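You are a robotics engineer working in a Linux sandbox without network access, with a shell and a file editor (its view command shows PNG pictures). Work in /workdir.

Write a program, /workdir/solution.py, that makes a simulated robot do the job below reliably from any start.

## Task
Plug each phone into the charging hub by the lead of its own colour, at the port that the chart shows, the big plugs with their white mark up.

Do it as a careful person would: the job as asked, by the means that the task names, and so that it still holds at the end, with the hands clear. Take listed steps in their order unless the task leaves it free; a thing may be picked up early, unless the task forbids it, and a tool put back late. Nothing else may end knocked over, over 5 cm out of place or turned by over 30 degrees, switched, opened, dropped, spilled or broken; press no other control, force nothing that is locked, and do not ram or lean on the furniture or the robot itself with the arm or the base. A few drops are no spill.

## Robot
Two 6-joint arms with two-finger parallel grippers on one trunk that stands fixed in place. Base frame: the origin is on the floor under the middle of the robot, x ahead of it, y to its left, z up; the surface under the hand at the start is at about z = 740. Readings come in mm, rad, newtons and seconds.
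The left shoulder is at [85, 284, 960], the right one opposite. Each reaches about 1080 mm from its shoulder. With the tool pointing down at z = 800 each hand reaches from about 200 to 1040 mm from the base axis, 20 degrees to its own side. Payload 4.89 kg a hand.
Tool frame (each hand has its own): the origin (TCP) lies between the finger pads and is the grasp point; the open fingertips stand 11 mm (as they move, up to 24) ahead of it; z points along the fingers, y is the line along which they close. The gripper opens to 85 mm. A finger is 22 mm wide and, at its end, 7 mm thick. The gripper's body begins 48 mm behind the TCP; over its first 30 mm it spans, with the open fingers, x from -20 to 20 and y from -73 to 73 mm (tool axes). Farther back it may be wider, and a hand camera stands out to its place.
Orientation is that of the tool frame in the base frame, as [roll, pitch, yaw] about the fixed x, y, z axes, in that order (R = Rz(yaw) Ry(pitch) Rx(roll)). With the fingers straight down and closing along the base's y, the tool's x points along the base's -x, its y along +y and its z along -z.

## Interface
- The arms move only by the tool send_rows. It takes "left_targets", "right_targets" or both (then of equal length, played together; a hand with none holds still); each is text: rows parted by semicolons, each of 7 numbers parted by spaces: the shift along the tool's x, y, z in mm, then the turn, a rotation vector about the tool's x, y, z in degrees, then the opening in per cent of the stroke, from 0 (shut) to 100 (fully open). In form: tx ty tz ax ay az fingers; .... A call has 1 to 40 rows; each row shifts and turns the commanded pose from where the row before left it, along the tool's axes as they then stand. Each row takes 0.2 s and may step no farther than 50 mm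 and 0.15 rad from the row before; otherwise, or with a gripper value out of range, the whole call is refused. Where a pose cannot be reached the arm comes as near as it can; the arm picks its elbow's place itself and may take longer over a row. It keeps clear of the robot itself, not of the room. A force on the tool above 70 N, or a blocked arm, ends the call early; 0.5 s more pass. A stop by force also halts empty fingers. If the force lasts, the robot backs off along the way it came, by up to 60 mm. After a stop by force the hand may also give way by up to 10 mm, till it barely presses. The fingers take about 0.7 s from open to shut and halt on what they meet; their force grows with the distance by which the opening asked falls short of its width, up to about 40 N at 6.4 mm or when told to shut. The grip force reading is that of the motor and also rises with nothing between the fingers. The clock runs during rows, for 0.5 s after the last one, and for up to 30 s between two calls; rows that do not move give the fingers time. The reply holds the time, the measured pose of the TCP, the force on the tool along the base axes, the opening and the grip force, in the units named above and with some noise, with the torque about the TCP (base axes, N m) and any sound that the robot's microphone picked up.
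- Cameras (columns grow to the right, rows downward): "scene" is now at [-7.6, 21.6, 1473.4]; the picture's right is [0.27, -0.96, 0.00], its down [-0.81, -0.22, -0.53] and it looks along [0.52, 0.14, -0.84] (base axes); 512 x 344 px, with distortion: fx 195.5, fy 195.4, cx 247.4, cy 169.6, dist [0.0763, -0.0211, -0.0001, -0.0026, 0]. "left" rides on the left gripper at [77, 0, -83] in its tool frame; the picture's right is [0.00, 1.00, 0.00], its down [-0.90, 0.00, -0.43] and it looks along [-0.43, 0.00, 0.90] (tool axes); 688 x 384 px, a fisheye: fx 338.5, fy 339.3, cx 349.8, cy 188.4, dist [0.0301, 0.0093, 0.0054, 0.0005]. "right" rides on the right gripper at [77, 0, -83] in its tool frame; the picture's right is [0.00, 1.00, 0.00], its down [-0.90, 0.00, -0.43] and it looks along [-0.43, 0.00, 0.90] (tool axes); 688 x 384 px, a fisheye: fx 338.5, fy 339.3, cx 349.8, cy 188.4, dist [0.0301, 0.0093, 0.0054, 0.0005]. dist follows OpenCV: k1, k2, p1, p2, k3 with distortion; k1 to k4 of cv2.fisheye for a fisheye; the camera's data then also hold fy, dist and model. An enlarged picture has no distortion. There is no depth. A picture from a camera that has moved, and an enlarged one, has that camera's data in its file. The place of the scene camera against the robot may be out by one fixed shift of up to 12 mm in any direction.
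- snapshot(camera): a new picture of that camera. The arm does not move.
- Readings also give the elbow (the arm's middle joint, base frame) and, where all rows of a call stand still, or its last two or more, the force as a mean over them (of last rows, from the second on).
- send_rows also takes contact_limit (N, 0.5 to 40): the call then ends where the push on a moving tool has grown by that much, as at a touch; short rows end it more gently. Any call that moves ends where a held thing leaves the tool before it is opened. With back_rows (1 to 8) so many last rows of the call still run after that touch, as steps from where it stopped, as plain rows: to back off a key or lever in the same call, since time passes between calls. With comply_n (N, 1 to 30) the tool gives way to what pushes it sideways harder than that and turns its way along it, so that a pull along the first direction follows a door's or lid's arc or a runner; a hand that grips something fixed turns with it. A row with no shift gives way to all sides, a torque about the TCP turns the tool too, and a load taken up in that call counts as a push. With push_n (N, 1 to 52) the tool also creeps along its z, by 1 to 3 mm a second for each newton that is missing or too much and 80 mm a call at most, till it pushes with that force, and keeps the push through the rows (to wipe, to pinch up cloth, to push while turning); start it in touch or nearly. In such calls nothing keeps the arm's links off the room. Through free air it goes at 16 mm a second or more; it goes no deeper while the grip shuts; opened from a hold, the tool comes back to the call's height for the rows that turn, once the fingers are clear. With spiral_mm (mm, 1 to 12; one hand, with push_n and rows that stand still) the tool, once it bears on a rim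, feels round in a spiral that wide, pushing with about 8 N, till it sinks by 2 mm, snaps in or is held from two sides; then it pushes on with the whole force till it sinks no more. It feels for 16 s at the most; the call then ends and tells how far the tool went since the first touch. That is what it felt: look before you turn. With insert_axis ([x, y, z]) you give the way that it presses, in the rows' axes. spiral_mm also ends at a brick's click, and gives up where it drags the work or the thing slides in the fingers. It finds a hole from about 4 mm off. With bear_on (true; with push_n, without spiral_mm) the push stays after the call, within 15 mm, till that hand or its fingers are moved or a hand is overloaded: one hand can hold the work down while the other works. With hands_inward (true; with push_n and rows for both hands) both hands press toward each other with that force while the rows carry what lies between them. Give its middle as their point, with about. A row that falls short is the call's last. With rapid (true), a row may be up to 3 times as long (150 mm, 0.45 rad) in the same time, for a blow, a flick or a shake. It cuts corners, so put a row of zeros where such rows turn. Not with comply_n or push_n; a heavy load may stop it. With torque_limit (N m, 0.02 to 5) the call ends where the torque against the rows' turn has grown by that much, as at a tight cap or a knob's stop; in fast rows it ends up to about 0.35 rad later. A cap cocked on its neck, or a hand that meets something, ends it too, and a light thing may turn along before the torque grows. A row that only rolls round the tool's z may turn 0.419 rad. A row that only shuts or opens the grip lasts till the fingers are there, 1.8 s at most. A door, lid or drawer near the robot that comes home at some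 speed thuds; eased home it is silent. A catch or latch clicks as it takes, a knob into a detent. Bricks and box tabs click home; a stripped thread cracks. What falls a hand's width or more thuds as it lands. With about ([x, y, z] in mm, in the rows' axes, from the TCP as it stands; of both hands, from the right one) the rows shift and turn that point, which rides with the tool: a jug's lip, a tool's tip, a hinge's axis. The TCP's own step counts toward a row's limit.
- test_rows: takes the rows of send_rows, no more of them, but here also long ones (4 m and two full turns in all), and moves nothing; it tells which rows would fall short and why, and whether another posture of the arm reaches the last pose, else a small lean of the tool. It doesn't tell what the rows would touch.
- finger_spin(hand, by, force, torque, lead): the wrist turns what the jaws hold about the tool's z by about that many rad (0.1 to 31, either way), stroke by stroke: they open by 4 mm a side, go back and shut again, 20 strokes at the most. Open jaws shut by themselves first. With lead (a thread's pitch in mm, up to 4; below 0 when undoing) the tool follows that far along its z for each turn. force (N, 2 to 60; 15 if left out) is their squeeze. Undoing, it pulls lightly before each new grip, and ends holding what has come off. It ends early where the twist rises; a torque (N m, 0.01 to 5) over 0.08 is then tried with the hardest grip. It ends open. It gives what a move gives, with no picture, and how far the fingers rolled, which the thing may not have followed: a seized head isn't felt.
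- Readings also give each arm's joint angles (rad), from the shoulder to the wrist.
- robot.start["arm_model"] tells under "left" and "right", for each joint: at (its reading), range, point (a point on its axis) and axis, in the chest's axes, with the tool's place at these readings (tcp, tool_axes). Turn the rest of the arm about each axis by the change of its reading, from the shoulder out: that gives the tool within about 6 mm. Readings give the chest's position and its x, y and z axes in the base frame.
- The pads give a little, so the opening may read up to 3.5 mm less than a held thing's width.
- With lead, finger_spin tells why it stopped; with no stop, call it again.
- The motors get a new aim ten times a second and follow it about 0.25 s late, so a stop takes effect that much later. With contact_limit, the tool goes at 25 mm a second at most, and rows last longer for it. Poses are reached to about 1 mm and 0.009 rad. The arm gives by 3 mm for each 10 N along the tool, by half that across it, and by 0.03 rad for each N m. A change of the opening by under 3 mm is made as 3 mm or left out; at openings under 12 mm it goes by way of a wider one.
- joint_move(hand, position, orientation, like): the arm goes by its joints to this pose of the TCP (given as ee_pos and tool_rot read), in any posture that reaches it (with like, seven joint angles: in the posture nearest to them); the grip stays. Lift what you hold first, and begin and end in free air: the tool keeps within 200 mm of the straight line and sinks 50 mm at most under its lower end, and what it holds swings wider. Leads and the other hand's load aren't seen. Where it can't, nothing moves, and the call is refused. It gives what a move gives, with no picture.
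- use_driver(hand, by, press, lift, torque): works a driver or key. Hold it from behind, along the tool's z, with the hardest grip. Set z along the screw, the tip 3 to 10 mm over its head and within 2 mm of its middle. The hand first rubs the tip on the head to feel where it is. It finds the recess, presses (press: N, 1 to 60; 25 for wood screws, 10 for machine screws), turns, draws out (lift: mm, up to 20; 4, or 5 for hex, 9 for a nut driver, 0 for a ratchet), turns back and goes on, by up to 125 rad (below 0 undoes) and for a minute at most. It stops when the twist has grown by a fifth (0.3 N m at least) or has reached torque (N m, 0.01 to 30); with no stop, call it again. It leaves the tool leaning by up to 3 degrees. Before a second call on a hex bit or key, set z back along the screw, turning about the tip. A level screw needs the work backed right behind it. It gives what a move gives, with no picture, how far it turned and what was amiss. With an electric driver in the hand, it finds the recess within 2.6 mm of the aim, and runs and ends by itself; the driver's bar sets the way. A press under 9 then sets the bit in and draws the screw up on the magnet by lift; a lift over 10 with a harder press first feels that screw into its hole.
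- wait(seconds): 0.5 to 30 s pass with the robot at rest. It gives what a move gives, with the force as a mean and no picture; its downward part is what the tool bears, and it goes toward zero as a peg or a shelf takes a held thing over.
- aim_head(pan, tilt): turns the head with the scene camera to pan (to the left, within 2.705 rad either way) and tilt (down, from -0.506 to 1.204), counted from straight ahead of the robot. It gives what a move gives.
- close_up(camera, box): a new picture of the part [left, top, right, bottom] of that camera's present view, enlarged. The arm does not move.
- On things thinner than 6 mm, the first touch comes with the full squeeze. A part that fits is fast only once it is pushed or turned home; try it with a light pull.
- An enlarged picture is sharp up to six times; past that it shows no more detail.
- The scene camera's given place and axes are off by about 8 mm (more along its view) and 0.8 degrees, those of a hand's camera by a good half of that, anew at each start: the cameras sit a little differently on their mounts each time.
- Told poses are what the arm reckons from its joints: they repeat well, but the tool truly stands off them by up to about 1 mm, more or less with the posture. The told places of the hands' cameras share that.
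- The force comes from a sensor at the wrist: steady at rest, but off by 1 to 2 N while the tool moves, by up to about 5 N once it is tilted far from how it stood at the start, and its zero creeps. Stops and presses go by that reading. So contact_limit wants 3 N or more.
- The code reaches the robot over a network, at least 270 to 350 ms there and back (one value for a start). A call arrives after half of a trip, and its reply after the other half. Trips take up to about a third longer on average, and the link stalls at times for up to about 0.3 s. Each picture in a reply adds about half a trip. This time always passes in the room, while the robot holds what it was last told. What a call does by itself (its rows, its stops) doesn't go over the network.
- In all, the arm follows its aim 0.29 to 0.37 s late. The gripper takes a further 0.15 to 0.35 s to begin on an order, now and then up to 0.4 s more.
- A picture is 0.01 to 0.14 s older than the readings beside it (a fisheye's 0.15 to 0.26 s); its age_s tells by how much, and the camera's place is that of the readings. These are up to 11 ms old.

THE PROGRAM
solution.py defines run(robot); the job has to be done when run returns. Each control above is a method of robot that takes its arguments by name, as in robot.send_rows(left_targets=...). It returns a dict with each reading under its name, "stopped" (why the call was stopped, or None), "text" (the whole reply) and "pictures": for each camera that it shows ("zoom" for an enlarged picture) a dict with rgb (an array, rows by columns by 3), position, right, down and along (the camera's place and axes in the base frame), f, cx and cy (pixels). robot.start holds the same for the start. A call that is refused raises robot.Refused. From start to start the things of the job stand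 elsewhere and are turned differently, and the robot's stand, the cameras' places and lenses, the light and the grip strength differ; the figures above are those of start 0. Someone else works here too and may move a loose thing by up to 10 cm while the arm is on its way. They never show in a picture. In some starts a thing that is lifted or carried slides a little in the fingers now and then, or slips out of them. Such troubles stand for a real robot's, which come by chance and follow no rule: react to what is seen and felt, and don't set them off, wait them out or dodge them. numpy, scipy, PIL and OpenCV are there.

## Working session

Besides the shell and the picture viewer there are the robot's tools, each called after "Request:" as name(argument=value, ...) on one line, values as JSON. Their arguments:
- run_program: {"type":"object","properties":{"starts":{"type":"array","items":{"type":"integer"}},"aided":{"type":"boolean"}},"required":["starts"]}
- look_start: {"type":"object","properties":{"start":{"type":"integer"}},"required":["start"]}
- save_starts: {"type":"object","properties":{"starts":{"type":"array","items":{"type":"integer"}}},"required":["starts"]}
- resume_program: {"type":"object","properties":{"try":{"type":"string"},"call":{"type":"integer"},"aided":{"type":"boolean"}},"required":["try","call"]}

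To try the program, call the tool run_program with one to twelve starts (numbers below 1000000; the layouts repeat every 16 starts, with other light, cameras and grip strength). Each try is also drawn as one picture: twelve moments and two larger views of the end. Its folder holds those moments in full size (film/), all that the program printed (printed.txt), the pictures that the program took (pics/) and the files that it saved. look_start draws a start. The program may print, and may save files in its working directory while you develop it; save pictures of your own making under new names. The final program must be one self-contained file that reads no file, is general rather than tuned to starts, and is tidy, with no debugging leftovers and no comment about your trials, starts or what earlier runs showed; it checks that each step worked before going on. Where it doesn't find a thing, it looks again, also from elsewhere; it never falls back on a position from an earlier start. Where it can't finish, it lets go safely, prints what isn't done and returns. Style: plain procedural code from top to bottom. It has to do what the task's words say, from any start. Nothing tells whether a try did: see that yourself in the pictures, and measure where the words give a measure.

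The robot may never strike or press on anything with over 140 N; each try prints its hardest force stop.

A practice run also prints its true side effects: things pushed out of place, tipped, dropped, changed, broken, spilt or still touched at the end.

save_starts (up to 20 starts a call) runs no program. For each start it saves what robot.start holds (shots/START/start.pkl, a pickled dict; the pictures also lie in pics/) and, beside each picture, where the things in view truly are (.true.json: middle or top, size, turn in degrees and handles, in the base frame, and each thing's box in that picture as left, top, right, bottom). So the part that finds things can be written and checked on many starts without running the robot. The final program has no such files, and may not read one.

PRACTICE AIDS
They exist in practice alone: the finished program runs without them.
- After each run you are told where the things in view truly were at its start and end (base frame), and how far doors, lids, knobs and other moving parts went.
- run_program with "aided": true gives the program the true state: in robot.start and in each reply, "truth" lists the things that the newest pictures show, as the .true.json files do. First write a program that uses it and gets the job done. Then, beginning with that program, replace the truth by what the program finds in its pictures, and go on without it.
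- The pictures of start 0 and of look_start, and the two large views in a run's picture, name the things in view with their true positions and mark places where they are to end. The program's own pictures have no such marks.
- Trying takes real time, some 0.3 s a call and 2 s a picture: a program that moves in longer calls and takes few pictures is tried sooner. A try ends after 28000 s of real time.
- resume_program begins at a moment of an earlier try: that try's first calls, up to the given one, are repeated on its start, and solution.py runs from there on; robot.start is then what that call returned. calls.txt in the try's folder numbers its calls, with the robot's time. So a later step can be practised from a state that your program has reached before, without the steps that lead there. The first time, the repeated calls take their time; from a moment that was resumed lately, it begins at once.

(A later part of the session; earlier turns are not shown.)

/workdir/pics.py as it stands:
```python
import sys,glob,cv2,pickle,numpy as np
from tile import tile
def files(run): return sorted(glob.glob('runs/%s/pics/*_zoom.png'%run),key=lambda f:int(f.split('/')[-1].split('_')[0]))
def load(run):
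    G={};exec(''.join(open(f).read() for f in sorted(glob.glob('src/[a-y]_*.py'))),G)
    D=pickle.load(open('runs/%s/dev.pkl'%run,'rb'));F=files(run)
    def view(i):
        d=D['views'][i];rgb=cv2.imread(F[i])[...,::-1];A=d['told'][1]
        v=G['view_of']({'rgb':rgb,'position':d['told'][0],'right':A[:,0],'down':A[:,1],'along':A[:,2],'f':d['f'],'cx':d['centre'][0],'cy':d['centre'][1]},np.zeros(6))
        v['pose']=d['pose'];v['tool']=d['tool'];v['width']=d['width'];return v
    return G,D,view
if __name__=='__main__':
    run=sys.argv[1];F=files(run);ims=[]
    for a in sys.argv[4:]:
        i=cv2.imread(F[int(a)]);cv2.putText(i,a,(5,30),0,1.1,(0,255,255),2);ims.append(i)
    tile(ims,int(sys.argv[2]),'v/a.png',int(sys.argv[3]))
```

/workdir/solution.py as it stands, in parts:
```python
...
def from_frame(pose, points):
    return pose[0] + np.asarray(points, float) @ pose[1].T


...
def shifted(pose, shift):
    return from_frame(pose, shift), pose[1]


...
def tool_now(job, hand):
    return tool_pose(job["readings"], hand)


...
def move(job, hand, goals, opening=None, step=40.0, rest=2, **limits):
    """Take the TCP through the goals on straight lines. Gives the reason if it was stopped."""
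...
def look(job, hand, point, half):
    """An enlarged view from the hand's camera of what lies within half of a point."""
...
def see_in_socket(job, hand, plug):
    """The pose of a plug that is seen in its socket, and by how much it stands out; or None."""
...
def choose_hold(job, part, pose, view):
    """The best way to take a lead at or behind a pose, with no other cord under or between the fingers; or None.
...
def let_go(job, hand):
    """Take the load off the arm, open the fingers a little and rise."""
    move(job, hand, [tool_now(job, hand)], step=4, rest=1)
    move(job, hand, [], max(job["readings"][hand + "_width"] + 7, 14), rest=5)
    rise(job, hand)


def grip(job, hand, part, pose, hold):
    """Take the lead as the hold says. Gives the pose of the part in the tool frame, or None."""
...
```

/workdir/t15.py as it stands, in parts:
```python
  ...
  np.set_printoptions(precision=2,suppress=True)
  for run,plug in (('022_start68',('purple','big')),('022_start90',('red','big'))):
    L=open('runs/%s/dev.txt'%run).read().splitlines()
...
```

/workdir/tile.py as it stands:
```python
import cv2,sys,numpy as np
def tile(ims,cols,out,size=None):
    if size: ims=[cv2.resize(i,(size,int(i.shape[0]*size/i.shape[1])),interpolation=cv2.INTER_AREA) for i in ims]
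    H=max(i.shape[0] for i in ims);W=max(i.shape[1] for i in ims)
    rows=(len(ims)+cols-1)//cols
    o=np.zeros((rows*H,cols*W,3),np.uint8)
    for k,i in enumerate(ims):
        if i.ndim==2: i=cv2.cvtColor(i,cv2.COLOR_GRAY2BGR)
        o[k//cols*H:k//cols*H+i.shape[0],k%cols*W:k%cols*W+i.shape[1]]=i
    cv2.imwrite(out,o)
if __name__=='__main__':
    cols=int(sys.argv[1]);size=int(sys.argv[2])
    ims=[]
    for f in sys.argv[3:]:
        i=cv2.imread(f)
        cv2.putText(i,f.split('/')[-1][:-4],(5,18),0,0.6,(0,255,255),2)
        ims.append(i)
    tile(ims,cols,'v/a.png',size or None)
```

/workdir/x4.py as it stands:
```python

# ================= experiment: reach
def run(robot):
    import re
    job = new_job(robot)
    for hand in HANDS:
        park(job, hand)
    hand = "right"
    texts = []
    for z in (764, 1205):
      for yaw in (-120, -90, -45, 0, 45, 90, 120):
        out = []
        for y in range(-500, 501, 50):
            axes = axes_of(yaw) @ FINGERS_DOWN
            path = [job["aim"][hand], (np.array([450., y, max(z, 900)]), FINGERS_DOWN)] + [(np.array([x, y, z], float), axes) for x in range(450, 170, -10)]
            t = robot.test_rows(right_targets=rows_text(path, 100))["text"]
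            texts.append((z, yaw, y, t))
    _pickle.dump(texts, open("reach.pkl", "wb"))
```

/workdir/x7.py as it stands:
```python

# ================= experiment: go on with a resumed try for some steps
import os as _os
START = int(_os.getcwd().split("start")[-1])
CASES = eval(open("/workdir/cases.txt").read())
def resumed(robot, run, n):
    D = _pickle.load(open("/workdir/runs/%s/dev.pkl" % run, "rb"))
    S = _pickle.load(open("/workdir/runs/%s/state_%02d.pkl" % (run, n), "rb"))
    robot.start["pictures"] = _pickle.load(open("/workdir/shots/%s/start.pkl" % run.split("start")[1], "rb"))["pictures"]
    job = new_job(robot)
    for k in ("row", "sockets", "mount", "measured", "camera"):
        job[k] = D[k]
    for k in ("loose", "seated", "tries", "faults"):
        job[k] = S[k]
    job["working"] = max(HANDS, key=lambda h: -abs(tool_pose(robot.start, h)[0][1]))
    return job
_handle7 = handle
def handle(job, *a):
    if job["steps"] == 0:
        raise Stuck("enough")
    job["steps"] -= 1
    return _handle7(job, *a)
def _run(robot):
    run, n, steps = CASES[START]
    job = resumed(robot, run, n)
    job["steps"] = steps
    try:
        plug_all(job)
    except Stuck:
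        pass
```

View /workdir/v/a.png

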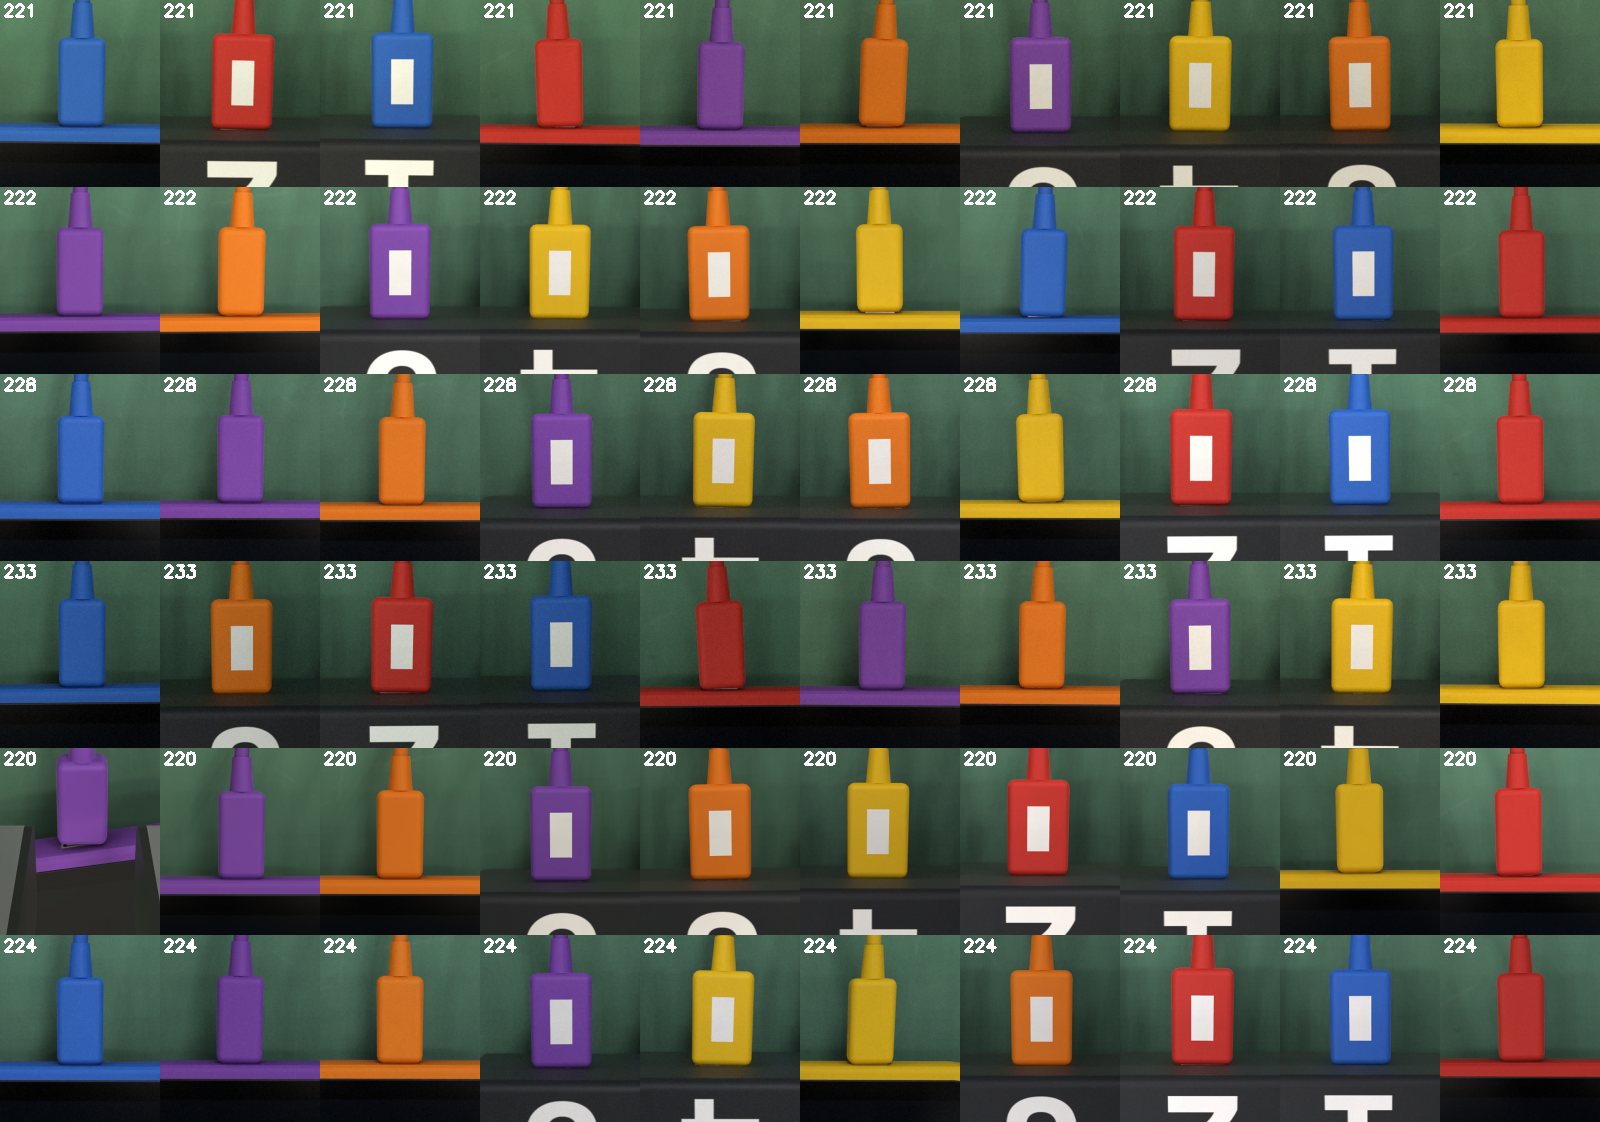

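```bash
cd /workdir && head -4 x1.py x3.py x4.py x5.py x6.py x8.py x9.py | cut -c1-160; grep -n "pop" runs/0*/dev.txt | cut -c1-200 | head -30
```

```text
==> x1.py <==

# ================= experiment
def truth_of(job, name):
    rep = job["robot"].snapshot(camera="scene")

==> x3.py <==

# ================= experiment: turning leads over
def lift_to(job, hand, height):
    global HANG_HEIGHT

==> x4.py <==

# ================= experiment: reach
def run(robot):
    import re

==> x5.py <==

# ================= experiment: check seated plugs of a resumed try
def resumed(robot, run):
    D = _pickle.load(open("/workdir/runs/%s/dev.pkl" % run, "rb"))

==> x6.py <==

# ================= experiment: film one step of a resumed try
import glob as _glob
def resumed(robot, run, n):

==> x8.py <==

# ================= experiment: separating woven leads
import os as _os
START = int(_os.getcwd().split("start")[-1])

==> x9.py <==

# ================= experiment: which woven lead to lift first
import os as _os
START = int(_os.getcwd().split("start")[-1])
runs/010_start10/dev.txt:293: 773.4        heard ['heard: pop']
runs/010_start10/dev.txt:389: 977.5        heard ['heard: pop']
runs/010_start12/dev.txt:544:1284.1        heard ['heard: pop']
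runs/010_start5/dev.txt:375: 946.5        heard ['heard: pop']
runs/010_start9/dev.txt:376: 955.8        mv l [ -53.3 -139.1   28.8] err [ 1.  -0.2  8. ] F [0.  0.2 2.6] w 14.0 3.5 stopped in row 5 (left hand): limit ['heard: pop']
runs/010_start9/dev.txt:438:1095.2        mv r [ -30.6 -226.3   48.9] err [ 71.8 -36.4  14.6] F [-4.9  2.   1.7] w 13.2 8 stopped in row 1 (right hand): limit ['heard: pop']
runs/013_start15/dev.txt:301: 722.7        heard ['heard: pop']
runs/013_start2/dev.txt:362: 903.3        heard ['heard: pop']
runs/015_start0/dev.txt:197: 561.5        mv r [-40.8   0.7  50.1] err [-0.4  0.3  0.1] F [1.1 0.4 1. ] w 16.8 40  ['heard: pop']
runs/015_start0/dev.txt:455:1326.3        heard ['heard: pop']
runs/015_start10/dev.txt:179: 452.0        mv r [-39.7  36.2  50.7] err [ 0.2 -0.3 -0.2] F [ 0.3 -0.1 -0.6] w 17.2 40  ['heard: pop']
runs/015_start10/dev.txt:328: 892.7        heard ['heard: pop, thud']
runs/015_start13/dev.txt:333: 912.7        mv r [-41.   36.5  49.7] err [-0.   0.  -0.2] F [0.9 0.3 0.3] w 17.1 40  ['heard: pop']
runs/015_start13/dev.txt:470:1295.1        mv r [-40.3 -35.1  50.1] err [ 0.5  0.1 -0.6] F [ 0.2  0.1 -0.1] w 17.1 40  ['heard: pop']
runs/015_start13/dev.txt:597:1629.8        mv l [-40.4  36.9  48.3] err [ 0.4 -0.3  0.2] F [ 0.5 -0.5 -0.2] w 16.7 40  ['heard: pop']
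runs/015_start13/dev.txt:707:1908.5        mv l [-63.6  37.1  24. ] err [ 0.2  0.1 -0.6] F [ 1.2 -0.4 -0.5] w 5.9 40  ['heard: pop']
runs/015_start13/dev.txt:780:2091.8        mv l [-63.5 -33.7  24.3] err [ 0.5  0.3 -0.1] F [ 0.7  0.  -0.7] w 5.6 40  ['heard: pop']
runs/015_start15/dev.txt:185: 502.4        mv l [-40.4  38.3  47.9] err [ 0.4 -0.4  0.5] F [ 0.7 -0.8 -0.1] w 17.2 40  ['heard: pop']
runs/015_start15/dev.txt:485:1326.4        mv l [-63.3  37.9  23.4] err [ 1.  -0.1 -0.2] F [0.5 0.  0. ] w 6.0 40  ['heard: pop']
runs/015_start2/dev.txt:241: 670.1        mv l [-41.2  35.7  49.5] err [ 0.9 -0.4 -0.1] F [-0.2  0.4  0.7] w 16.8 40  ['heard: pop']
runs/015_start3/dev.txt:370:1024.7        mv l [-63.9  37.1  24.1] err [0.4 0.3 0.1] F [0.  1.1 0.3] w 6.0 40  ['heard: pop']
runs/015_start5/dev.txt:237: 613.6        mv l [-65.8  37.1  24.2] err [ 0.2 -0.1 -0.1] F [0.1 0.4 0.4] w 6.1 40  ['heard: pop']
runs/015_start5/dev.txt:374: 996.6        mv l [-65.4 -34.6  24.2] err [-0.3 -0.   0.1] F [0.2 0.7 0.4] w 6.1 40  ['heard: pop']
runs/015_start5/dev.txt:525:1362.9        mv l [-145.3 -147.8  123.6] err [  64.7   -1.1 -341.4] F [ 0.4  0.8 -0.8] w 13.3 7.0 stopped in row 4 (left hand): limit ['heard: pop']
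runs/015_start5/dev.txt:709:1803.9        mv r [-41.   36.   49.6] err [-0.1  0.3 -0.1] F [0.6 1.1 0.3] w 17.1 40  ['heard: pop']
runs/015_start5/dev.txt:747:1941.1        heard ['heard: pop']
runs/015_start5/dev.txt:803:2090.1        mv r [-45.1  -4.6  47. ] err [-0.1 -0.2 -0.3] F [0.1 1.1 0.8] w 17.1 40  ['heard: pop']
runs/015_start7/dev.txt:388:1110.4        mv l [-63.2 -35.6  24.5] err [ 0.1 -0.3 -0.1] F [ 0.6  0.  -0.6] w 6.1 40  ['heard: pop']
runs/015_start7/dev.txt:562:1554.3        mv l [-63.5 -35.8  24.7] err [-0.3  0.1  0.6] F [ 0.5  0.  -1.6] w 5.5 40  ['heard: pop']
runs/015_start8/dev.txt:303: 804.1        mv r [-42.7 -71.9  49.9] err [-0.1 -0.1  0.4] F [ 0.1 -0.1  0.4] w 16.8 40  ['heard: pop']
```

```bash
cd /workdir && python3 - <<'EOF'
from pics import files
import cv2
from tile import tile
F=files('041_start220')
ims=[]
for f in F[-15:-7]:
    i=cv2.imread(f);cv2.putText(i,f.split('/')[-1][:3],(5,30),0,1.1,(0,255,255),2);ims.append(i)
tile(ims,4,'v/a.png',380)
EOF
```

```text
(no output)
```

View /workdir/v/a.png

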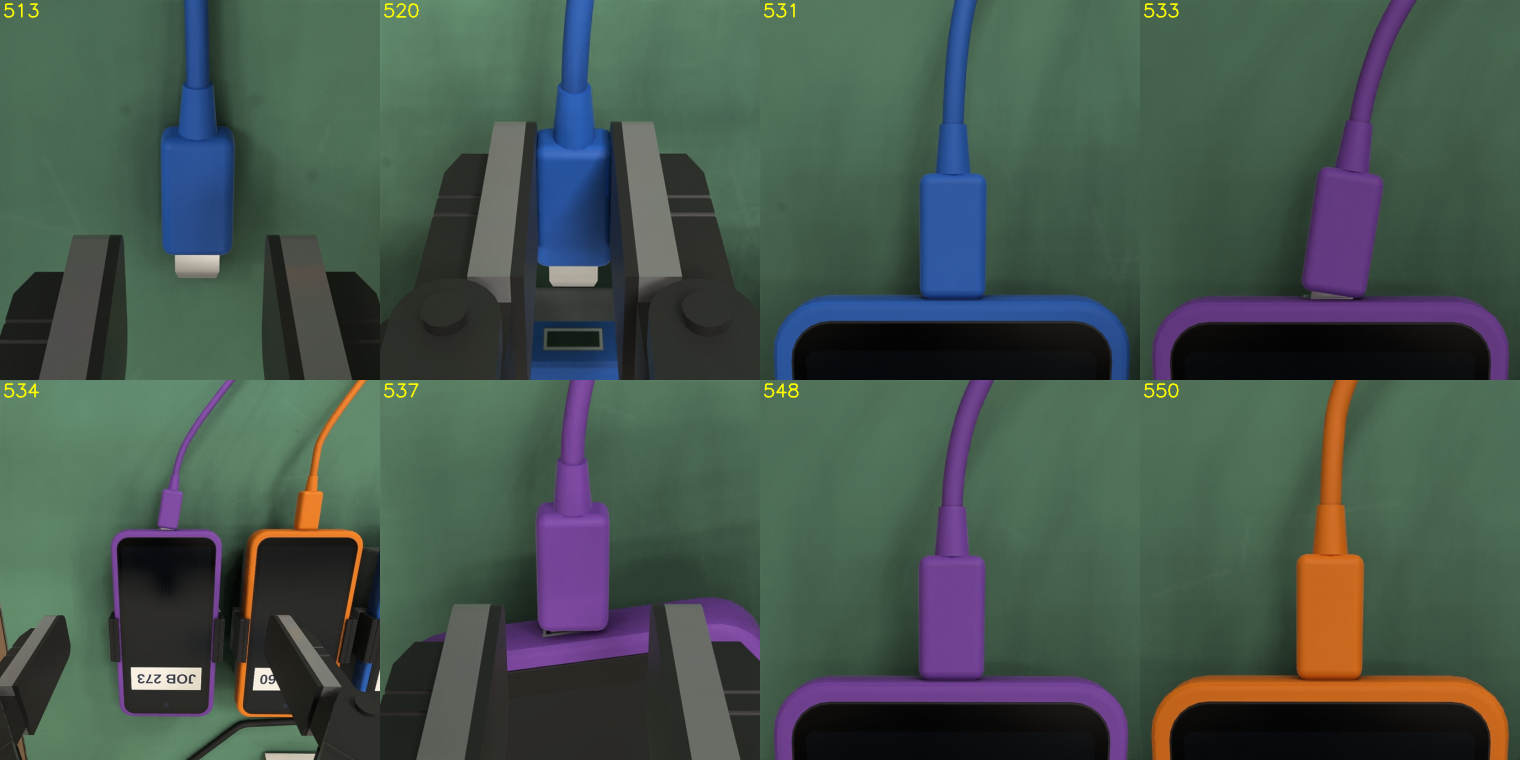

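```bash
cd /workdir && cat > x10.py <<'EOF'

def _run(robot):
    job = resumed(robot, "038_start212", 10)
    for plug in (("purple", "small"), ("purple", "big")):
        hand = job["seated"].pop(plug)
        pose, _ = see_in_socket(job, hand, plug)
        hold = choose_hold(job, plug, pose, look(job, hand, from_frame(pose, [-45, 0, 0]), 115))
        held = grip(job, hand, plug, pose, hold)
        x0 = tool_now(job, hand)[0][0]
        def step(d):
            job["heard"].clear()
            move(job, hand, [shifted(job["aim"][hand], [d, 0, 0])], rest=2)
            R = job["readings"]
            F = R[hand + "_ft_force"][0]
            x = x0 - tool_now(job, hand)[0][0]
            _p("STEP", plug, "out %.2f" % x, "aim %.2f" % (x0 - job["aim"][hand][0][0]), "F %.1f" % F, job["heard"])
            return x
        for _ in range(40):
            step(0.4)
            if "pop" in job["heard"]:
                break
        look(job, hand, pose[0], 25)
        for _ in range(50):
            step(-0.4)
            if "snap" in job["heard"]:
                break
        look(job, hand, pose[0], 25)
        let_go(job, hand)
        see_in_socket(job, hand, plug)
        job["seated"][plug] = hand
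EOF
cat src/[a-z]_*.py x7.py x10.py > solution.py
```

```text
(no output)
```

Request:
resume_program(try="038_start212", call=452)

```text
start 212: the program ran to its end; ended at 1248 s after 125 calls; force stops 0; side effects: none; picture: runs/042_start212/film.png
truly, at the start (base frame, mm): red lead middle [334.0, 161.0, 742.0]; big red plug middle [452.0, 141.0, 744.0], turned -122.0 degrees; small red plug middle [404.0, 64.0, 744.0], turned -122.0 degrees; yellow lead middle [380.0, -276.0, 742.0]; big yellow plug middle [498.0, -295.0, 744.0], turned -121.0 degrees; small yellow plug middle [451.0, -372.0, 744.0], turned -121.0 degrees; blue lead middle [315.0, 306.0, 742.0]; big blue plug middle [433.0, 289.0, 744.0], turned -120.0 degrees; small blue plug middle [387.0, 211.0, 744.0], turned -120.0 degrees; orange lead middle [282.0, -33.0, 744.0]; big orange plug middle [427.0, -1.0, 744.0], turned -94.0 degrees; small orange plug middle [336.0, -142.0, 745.0], turned -120.0 degrees; purple lead middle [284.0, -126.0, 742.0]; big purple plug middle [371.0, -40.0, 744.0], turned -70.0 degrees; small purple plug middle [404.0, -135.0, 744.0], turned -70.0 degrees
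truly, at the end (base frame, mm): red lead middle [431.0, 144.0, 770.0]; big red plug middle [517.0, 37.0, 772.0], turned -92.0 degrees; small red plug middle [517.0, 240.0, 772.0], turned -89.0 degrees; yellow lead middle [437.0, 48.0, 759.0]; big yellow plug middle [517.0, -35.0, 772.0], turned -91.0 degrees; small yellow plug middle [516.0, 149.0, 772.0], turned -86.0 degrees; blue lead middle [418.0, -36.0, 757.0]; big blue plug middle [517.0, 72.0, 772.0], turned -90.0 degrees; small blue plug middle [517.0, -149.0, 772.0], turned -91.0 degrees; orange lead middle [422.0, -118.0, 754.0]; big orange plug middle [517.0, 0.0, 772.0], turned -88.0 degrees; small orange plug middle [517.0, -239.0, 772.0], turned -91.0 degrees; purple lead middle [424.0, -197.0, 757.0]; big purple plug middle [516.0, -72.0, 772.0], turned -90.0 degrees; small purple plug middle [516.0, -328.0, 772.0], turned -96.0 degrees; boxed phone middle [385.0, -667.0, 748.0], turned 0.0 degrees
time 1247.6 seated 10 tries {}
```

```bash
cd /workdir && cp final_a.py solution.py && grep "STEP\|see_in\|pic" runs/042_start212/dev.txt | cut -c1-120 | sed "s/('purple', //; s/set()//"
```

```text
1051.6        pic 0
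1051.6    see_in_socket (right (purple small)) -> (<[  -7.7 -329.3   32.4] [-1.5  0.3  0.2]> 0.09)
1051.6        pic 1
1055.4        pic 2
1066.3 STEP 'small') out 0.00 aim 0.67 F 0.2 
1068.0 STEP 'small') out 0.10 aim 1.07 F 3.6 
1069.6 STEP 'small') out 0.10 aim 1.47 F 3.6 
1071.2 STEP 'small') out 0.10 aim 1.87 F 3.5 
1072.9 STEP 'small') out 0.20 aim 2.27 F 6.5 
1074.5 STEP 'small') out 0.20 aim 2.67 F 6.9 
1076.1 STEP 'small') out 0.60 aim 3.07 F 8.3 
1077.7 STEP 'small') out 0.70 aim 3.47 F 8.5 
1079.3 STEP 'small') out 0.70 aim 3.87 F 8.2 
1080.9 STEP 'small') out 1.40 aim 4.27 F 8.5 
1082.5 STEP 'small') out 1.70 aim 4.67 F 8.6 
1084.2 STEP 'small') out 2.40 aim 5.07 F 8.5 
1085.8 STEP 'small') out 2.50 aim 5.47 F 8.2 
1087.4 STEP 'small') out 5.50 aim 5.76 F 0.7 
1089.0 STEP 'small') out 5.50 aim 5.96 F -0.1 
1090.6 STEP 'small') out 6.70 aim 6.46 F 0.7 {'pop'}
1090.6        pic 3
1092.8 STEP 'small') out 6.70 aim 6.25 F 0.5 
1094.4 STEP 'small') out 6.30 aim 5.99 F -2.7 
1096.0 STEP 'small') out 6.30 aim 5.80 F -1.9 
1097.6 STEP 'small') out 6.00 aim 5.58 F -2.7 
1099.2 STEP 'small') out 5.50 aim 5.18 F -3.1 
1100.9 STEP 'small') out 5.50 aim 4.78 F -3.6 
1102.5 STEP 'small') out 5.20 aim 4.38 F -6.1 
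1104.1 STEP 'small') out 5.20 aim 3.98 F -5.9 
1105.7 STEP 'small') out 5.20 aim 3.58 F -6.0 
1107.3 STEP 'small') out 4.30 aim 3.18 F -7.3 
1108.9 STEP 'small') out 4.30 aim 2.78 F -7.6 
1110.5 STEP 'small') out 4.20 aim 2.38 F -7.1 
1112.1 STEP 'small') out 3.90 aim 1.98 F -9.0 
1113.7 STEP 'small') out 3.90 aim 1.58 F -9.4 
1115.4 STEP 'small') out 3.90 aim 1.18 F -9.4 
1117.0 STEP 'small') out 3.10 aim 0.78 F -10.5 
1118.6 STEP 'small') out 2.80 aim 0.38 F -11.5 
1120.2 STEP 'small') out 2.80 aim -0.02 F -11.2 
1121.9 STEP 'small') out 2.70 aim -0.42 F -11.7 
1123.5 STEP 'small') out 0.40 aim -0.82 F -8.1 {'snap'}
1123.5        pic 4
1133.3        pic 5
1133.3    see_in_socket (right (purple small)) -> (<[  -8.4 -329.1   32.4] [-2.9  0.3  0.2]> 0.26)
1137.0        pic 6
1137.0    see_in_socket (right (purple big)) -> (<[-11.8 -71.8  32.5] [-0.1 -0.3 -0.4]> 0.08)
1137.0        pic 7
1140.5        pic 8
1151.6 STEP 'big') out 0.00 aim 0.41 F 0.5 
1153.3 STEP 'big') out 0.10 aim 0.81 F 3.5 
1154.9 STEP 'big') out 0.10 aim 1.21 F 3.4 
1156.5 STEP 'big') out 0.10 aim 1.61 F 6.2 
1158.2 STEP 'big') out 0.10 aim 2.01 F 6.5 
1159.8 STEP 'big') out 0.20 aim 2.41 F 6.3 
1161.5 STEP 'big') out 0.20 aim 2.81 F 9.6 
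1163.1 STEP 'big') out 0.20 aim 3.21 F 8.9 
1164.7 STEP 'big') out 0.30 aim 3.61 F 9.1 
1166.3 STEP 'big') out 1.30 aim 4.01 F 9.1 
1167.9 STEP 'big') out 1.30 aim 4.41 F 9.0 
1169.6 STEP 'big') out 2.40 aim 4.81 F 8.1 
1171.2 STEP 'big') out 2.40 aim 5.21 F 8.8 
1172.8 STEP 'big') out 2.40 aim 5.61 F 8.6 
1174.5 STEP 'big') out 2.70 aim 6.01 F 10.9 
1176.1 STEP 'big') out 2.70 aim 6.41 F 10.5 
1177.8 STEP 'big') out 3.00 aim 6.81 F 11.1 
1179.4 STEP 'big') out 3.30 aim 7.21 F 10.5 
1181.0 STEP 'big') out 3.40 aim 7.61 F 10.8 
1182.7 STEP 'big') out 7.10 aim 7.73 F 2.7 
1184.3 STEP 'big') out 8.10 aim 8.12 F 1.4 {'pop'}
1184.3        pic 9
1186.6 STEP 'big') out 8.10 aim 7.84 F 1.3 
1188.2 STEP 'big') out 8.20 aim 7.67 F 1.0 
1189.8 STEP 'big') out 7.60 aim 7.37 F -2.4 
1191.4 STEP 'big') out 7.60 aim 7.16 F -2.3 
1193.0 STEP 'big') out 7.00 aim 6.83 F -2.5 
1194.6 STEP 'big') out 6.70 aim 6.51 F -3.1 
1196.2 STEP 'big') out 6.60 aim 6.26 F -3.4 
1197.8 STEP 'big') out 6.60 aim 6.08 F -3.4 
1199.4 STEP 'big') out 6.20 aim 5.68 F -5.0 
1201.0 STEP 'big') out 6.20 aim 5.28 F -4.8 
1202.6 STEP 'big') out 5.90 aim 4.88 F -5.7 
1204.3 STEP 'big') out 5.80 aim 4.48 F -6.2 
1205.9 STEP 'big') out 5.80 aim 4.08 F -6.1 
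1207.5 STEP 'big') out 4.90 aim 3.68 F -7.8 
1209.1 STEP 'big') out 4.90 aim 3.28 F -7.6 
1210.7 STEP 'big') out 4.60 aim 2.88 F -8.5 
1212.3 STEP 'big') out 4.50 aim 2.48 F -8.8 
1214.0 STEP 'big') out 4.50 aim 2.08 F -8.4 
1215.6 STEP 'big') out 3.90 aim 1.68 F -9.4 
1217.2 STEP 'big') out 3.90 aim 1.28 F -9.3 
1218.8 STEP 'big') out 3.70 aim 0.88 F -11.1 
1220.6 STEP 'big') out 3.70 aim 0.48 F -11.0 
1222.2 STEP 'big') out 3.20 aim 0.08 F -10.6 
1223.8 STEP 'big') out 1.80 aim -0.32 F -8.1 
1225.5 STEP 'big') out 1.80 aim -0.72 F -8.2 
1227.1 STEP 'big') out 0.80 aim -1.12 F -8.7 {'snap'}
1227.1        pic 10
1237.5        pic 11
1237.5    see_in_socket (right (purple big)) -> (<[-12.6 -71.6  32.5] [-0.7 -0.2 -0.4]> 0.89)
1241.3        pic 12
1241.3        pic 13
1241.3        pic 14
```

```bash
cd /workdir && md5sum solution.py
```

```text
5305f2a1ad829fa340549be4d323d9f8  solution.py
```

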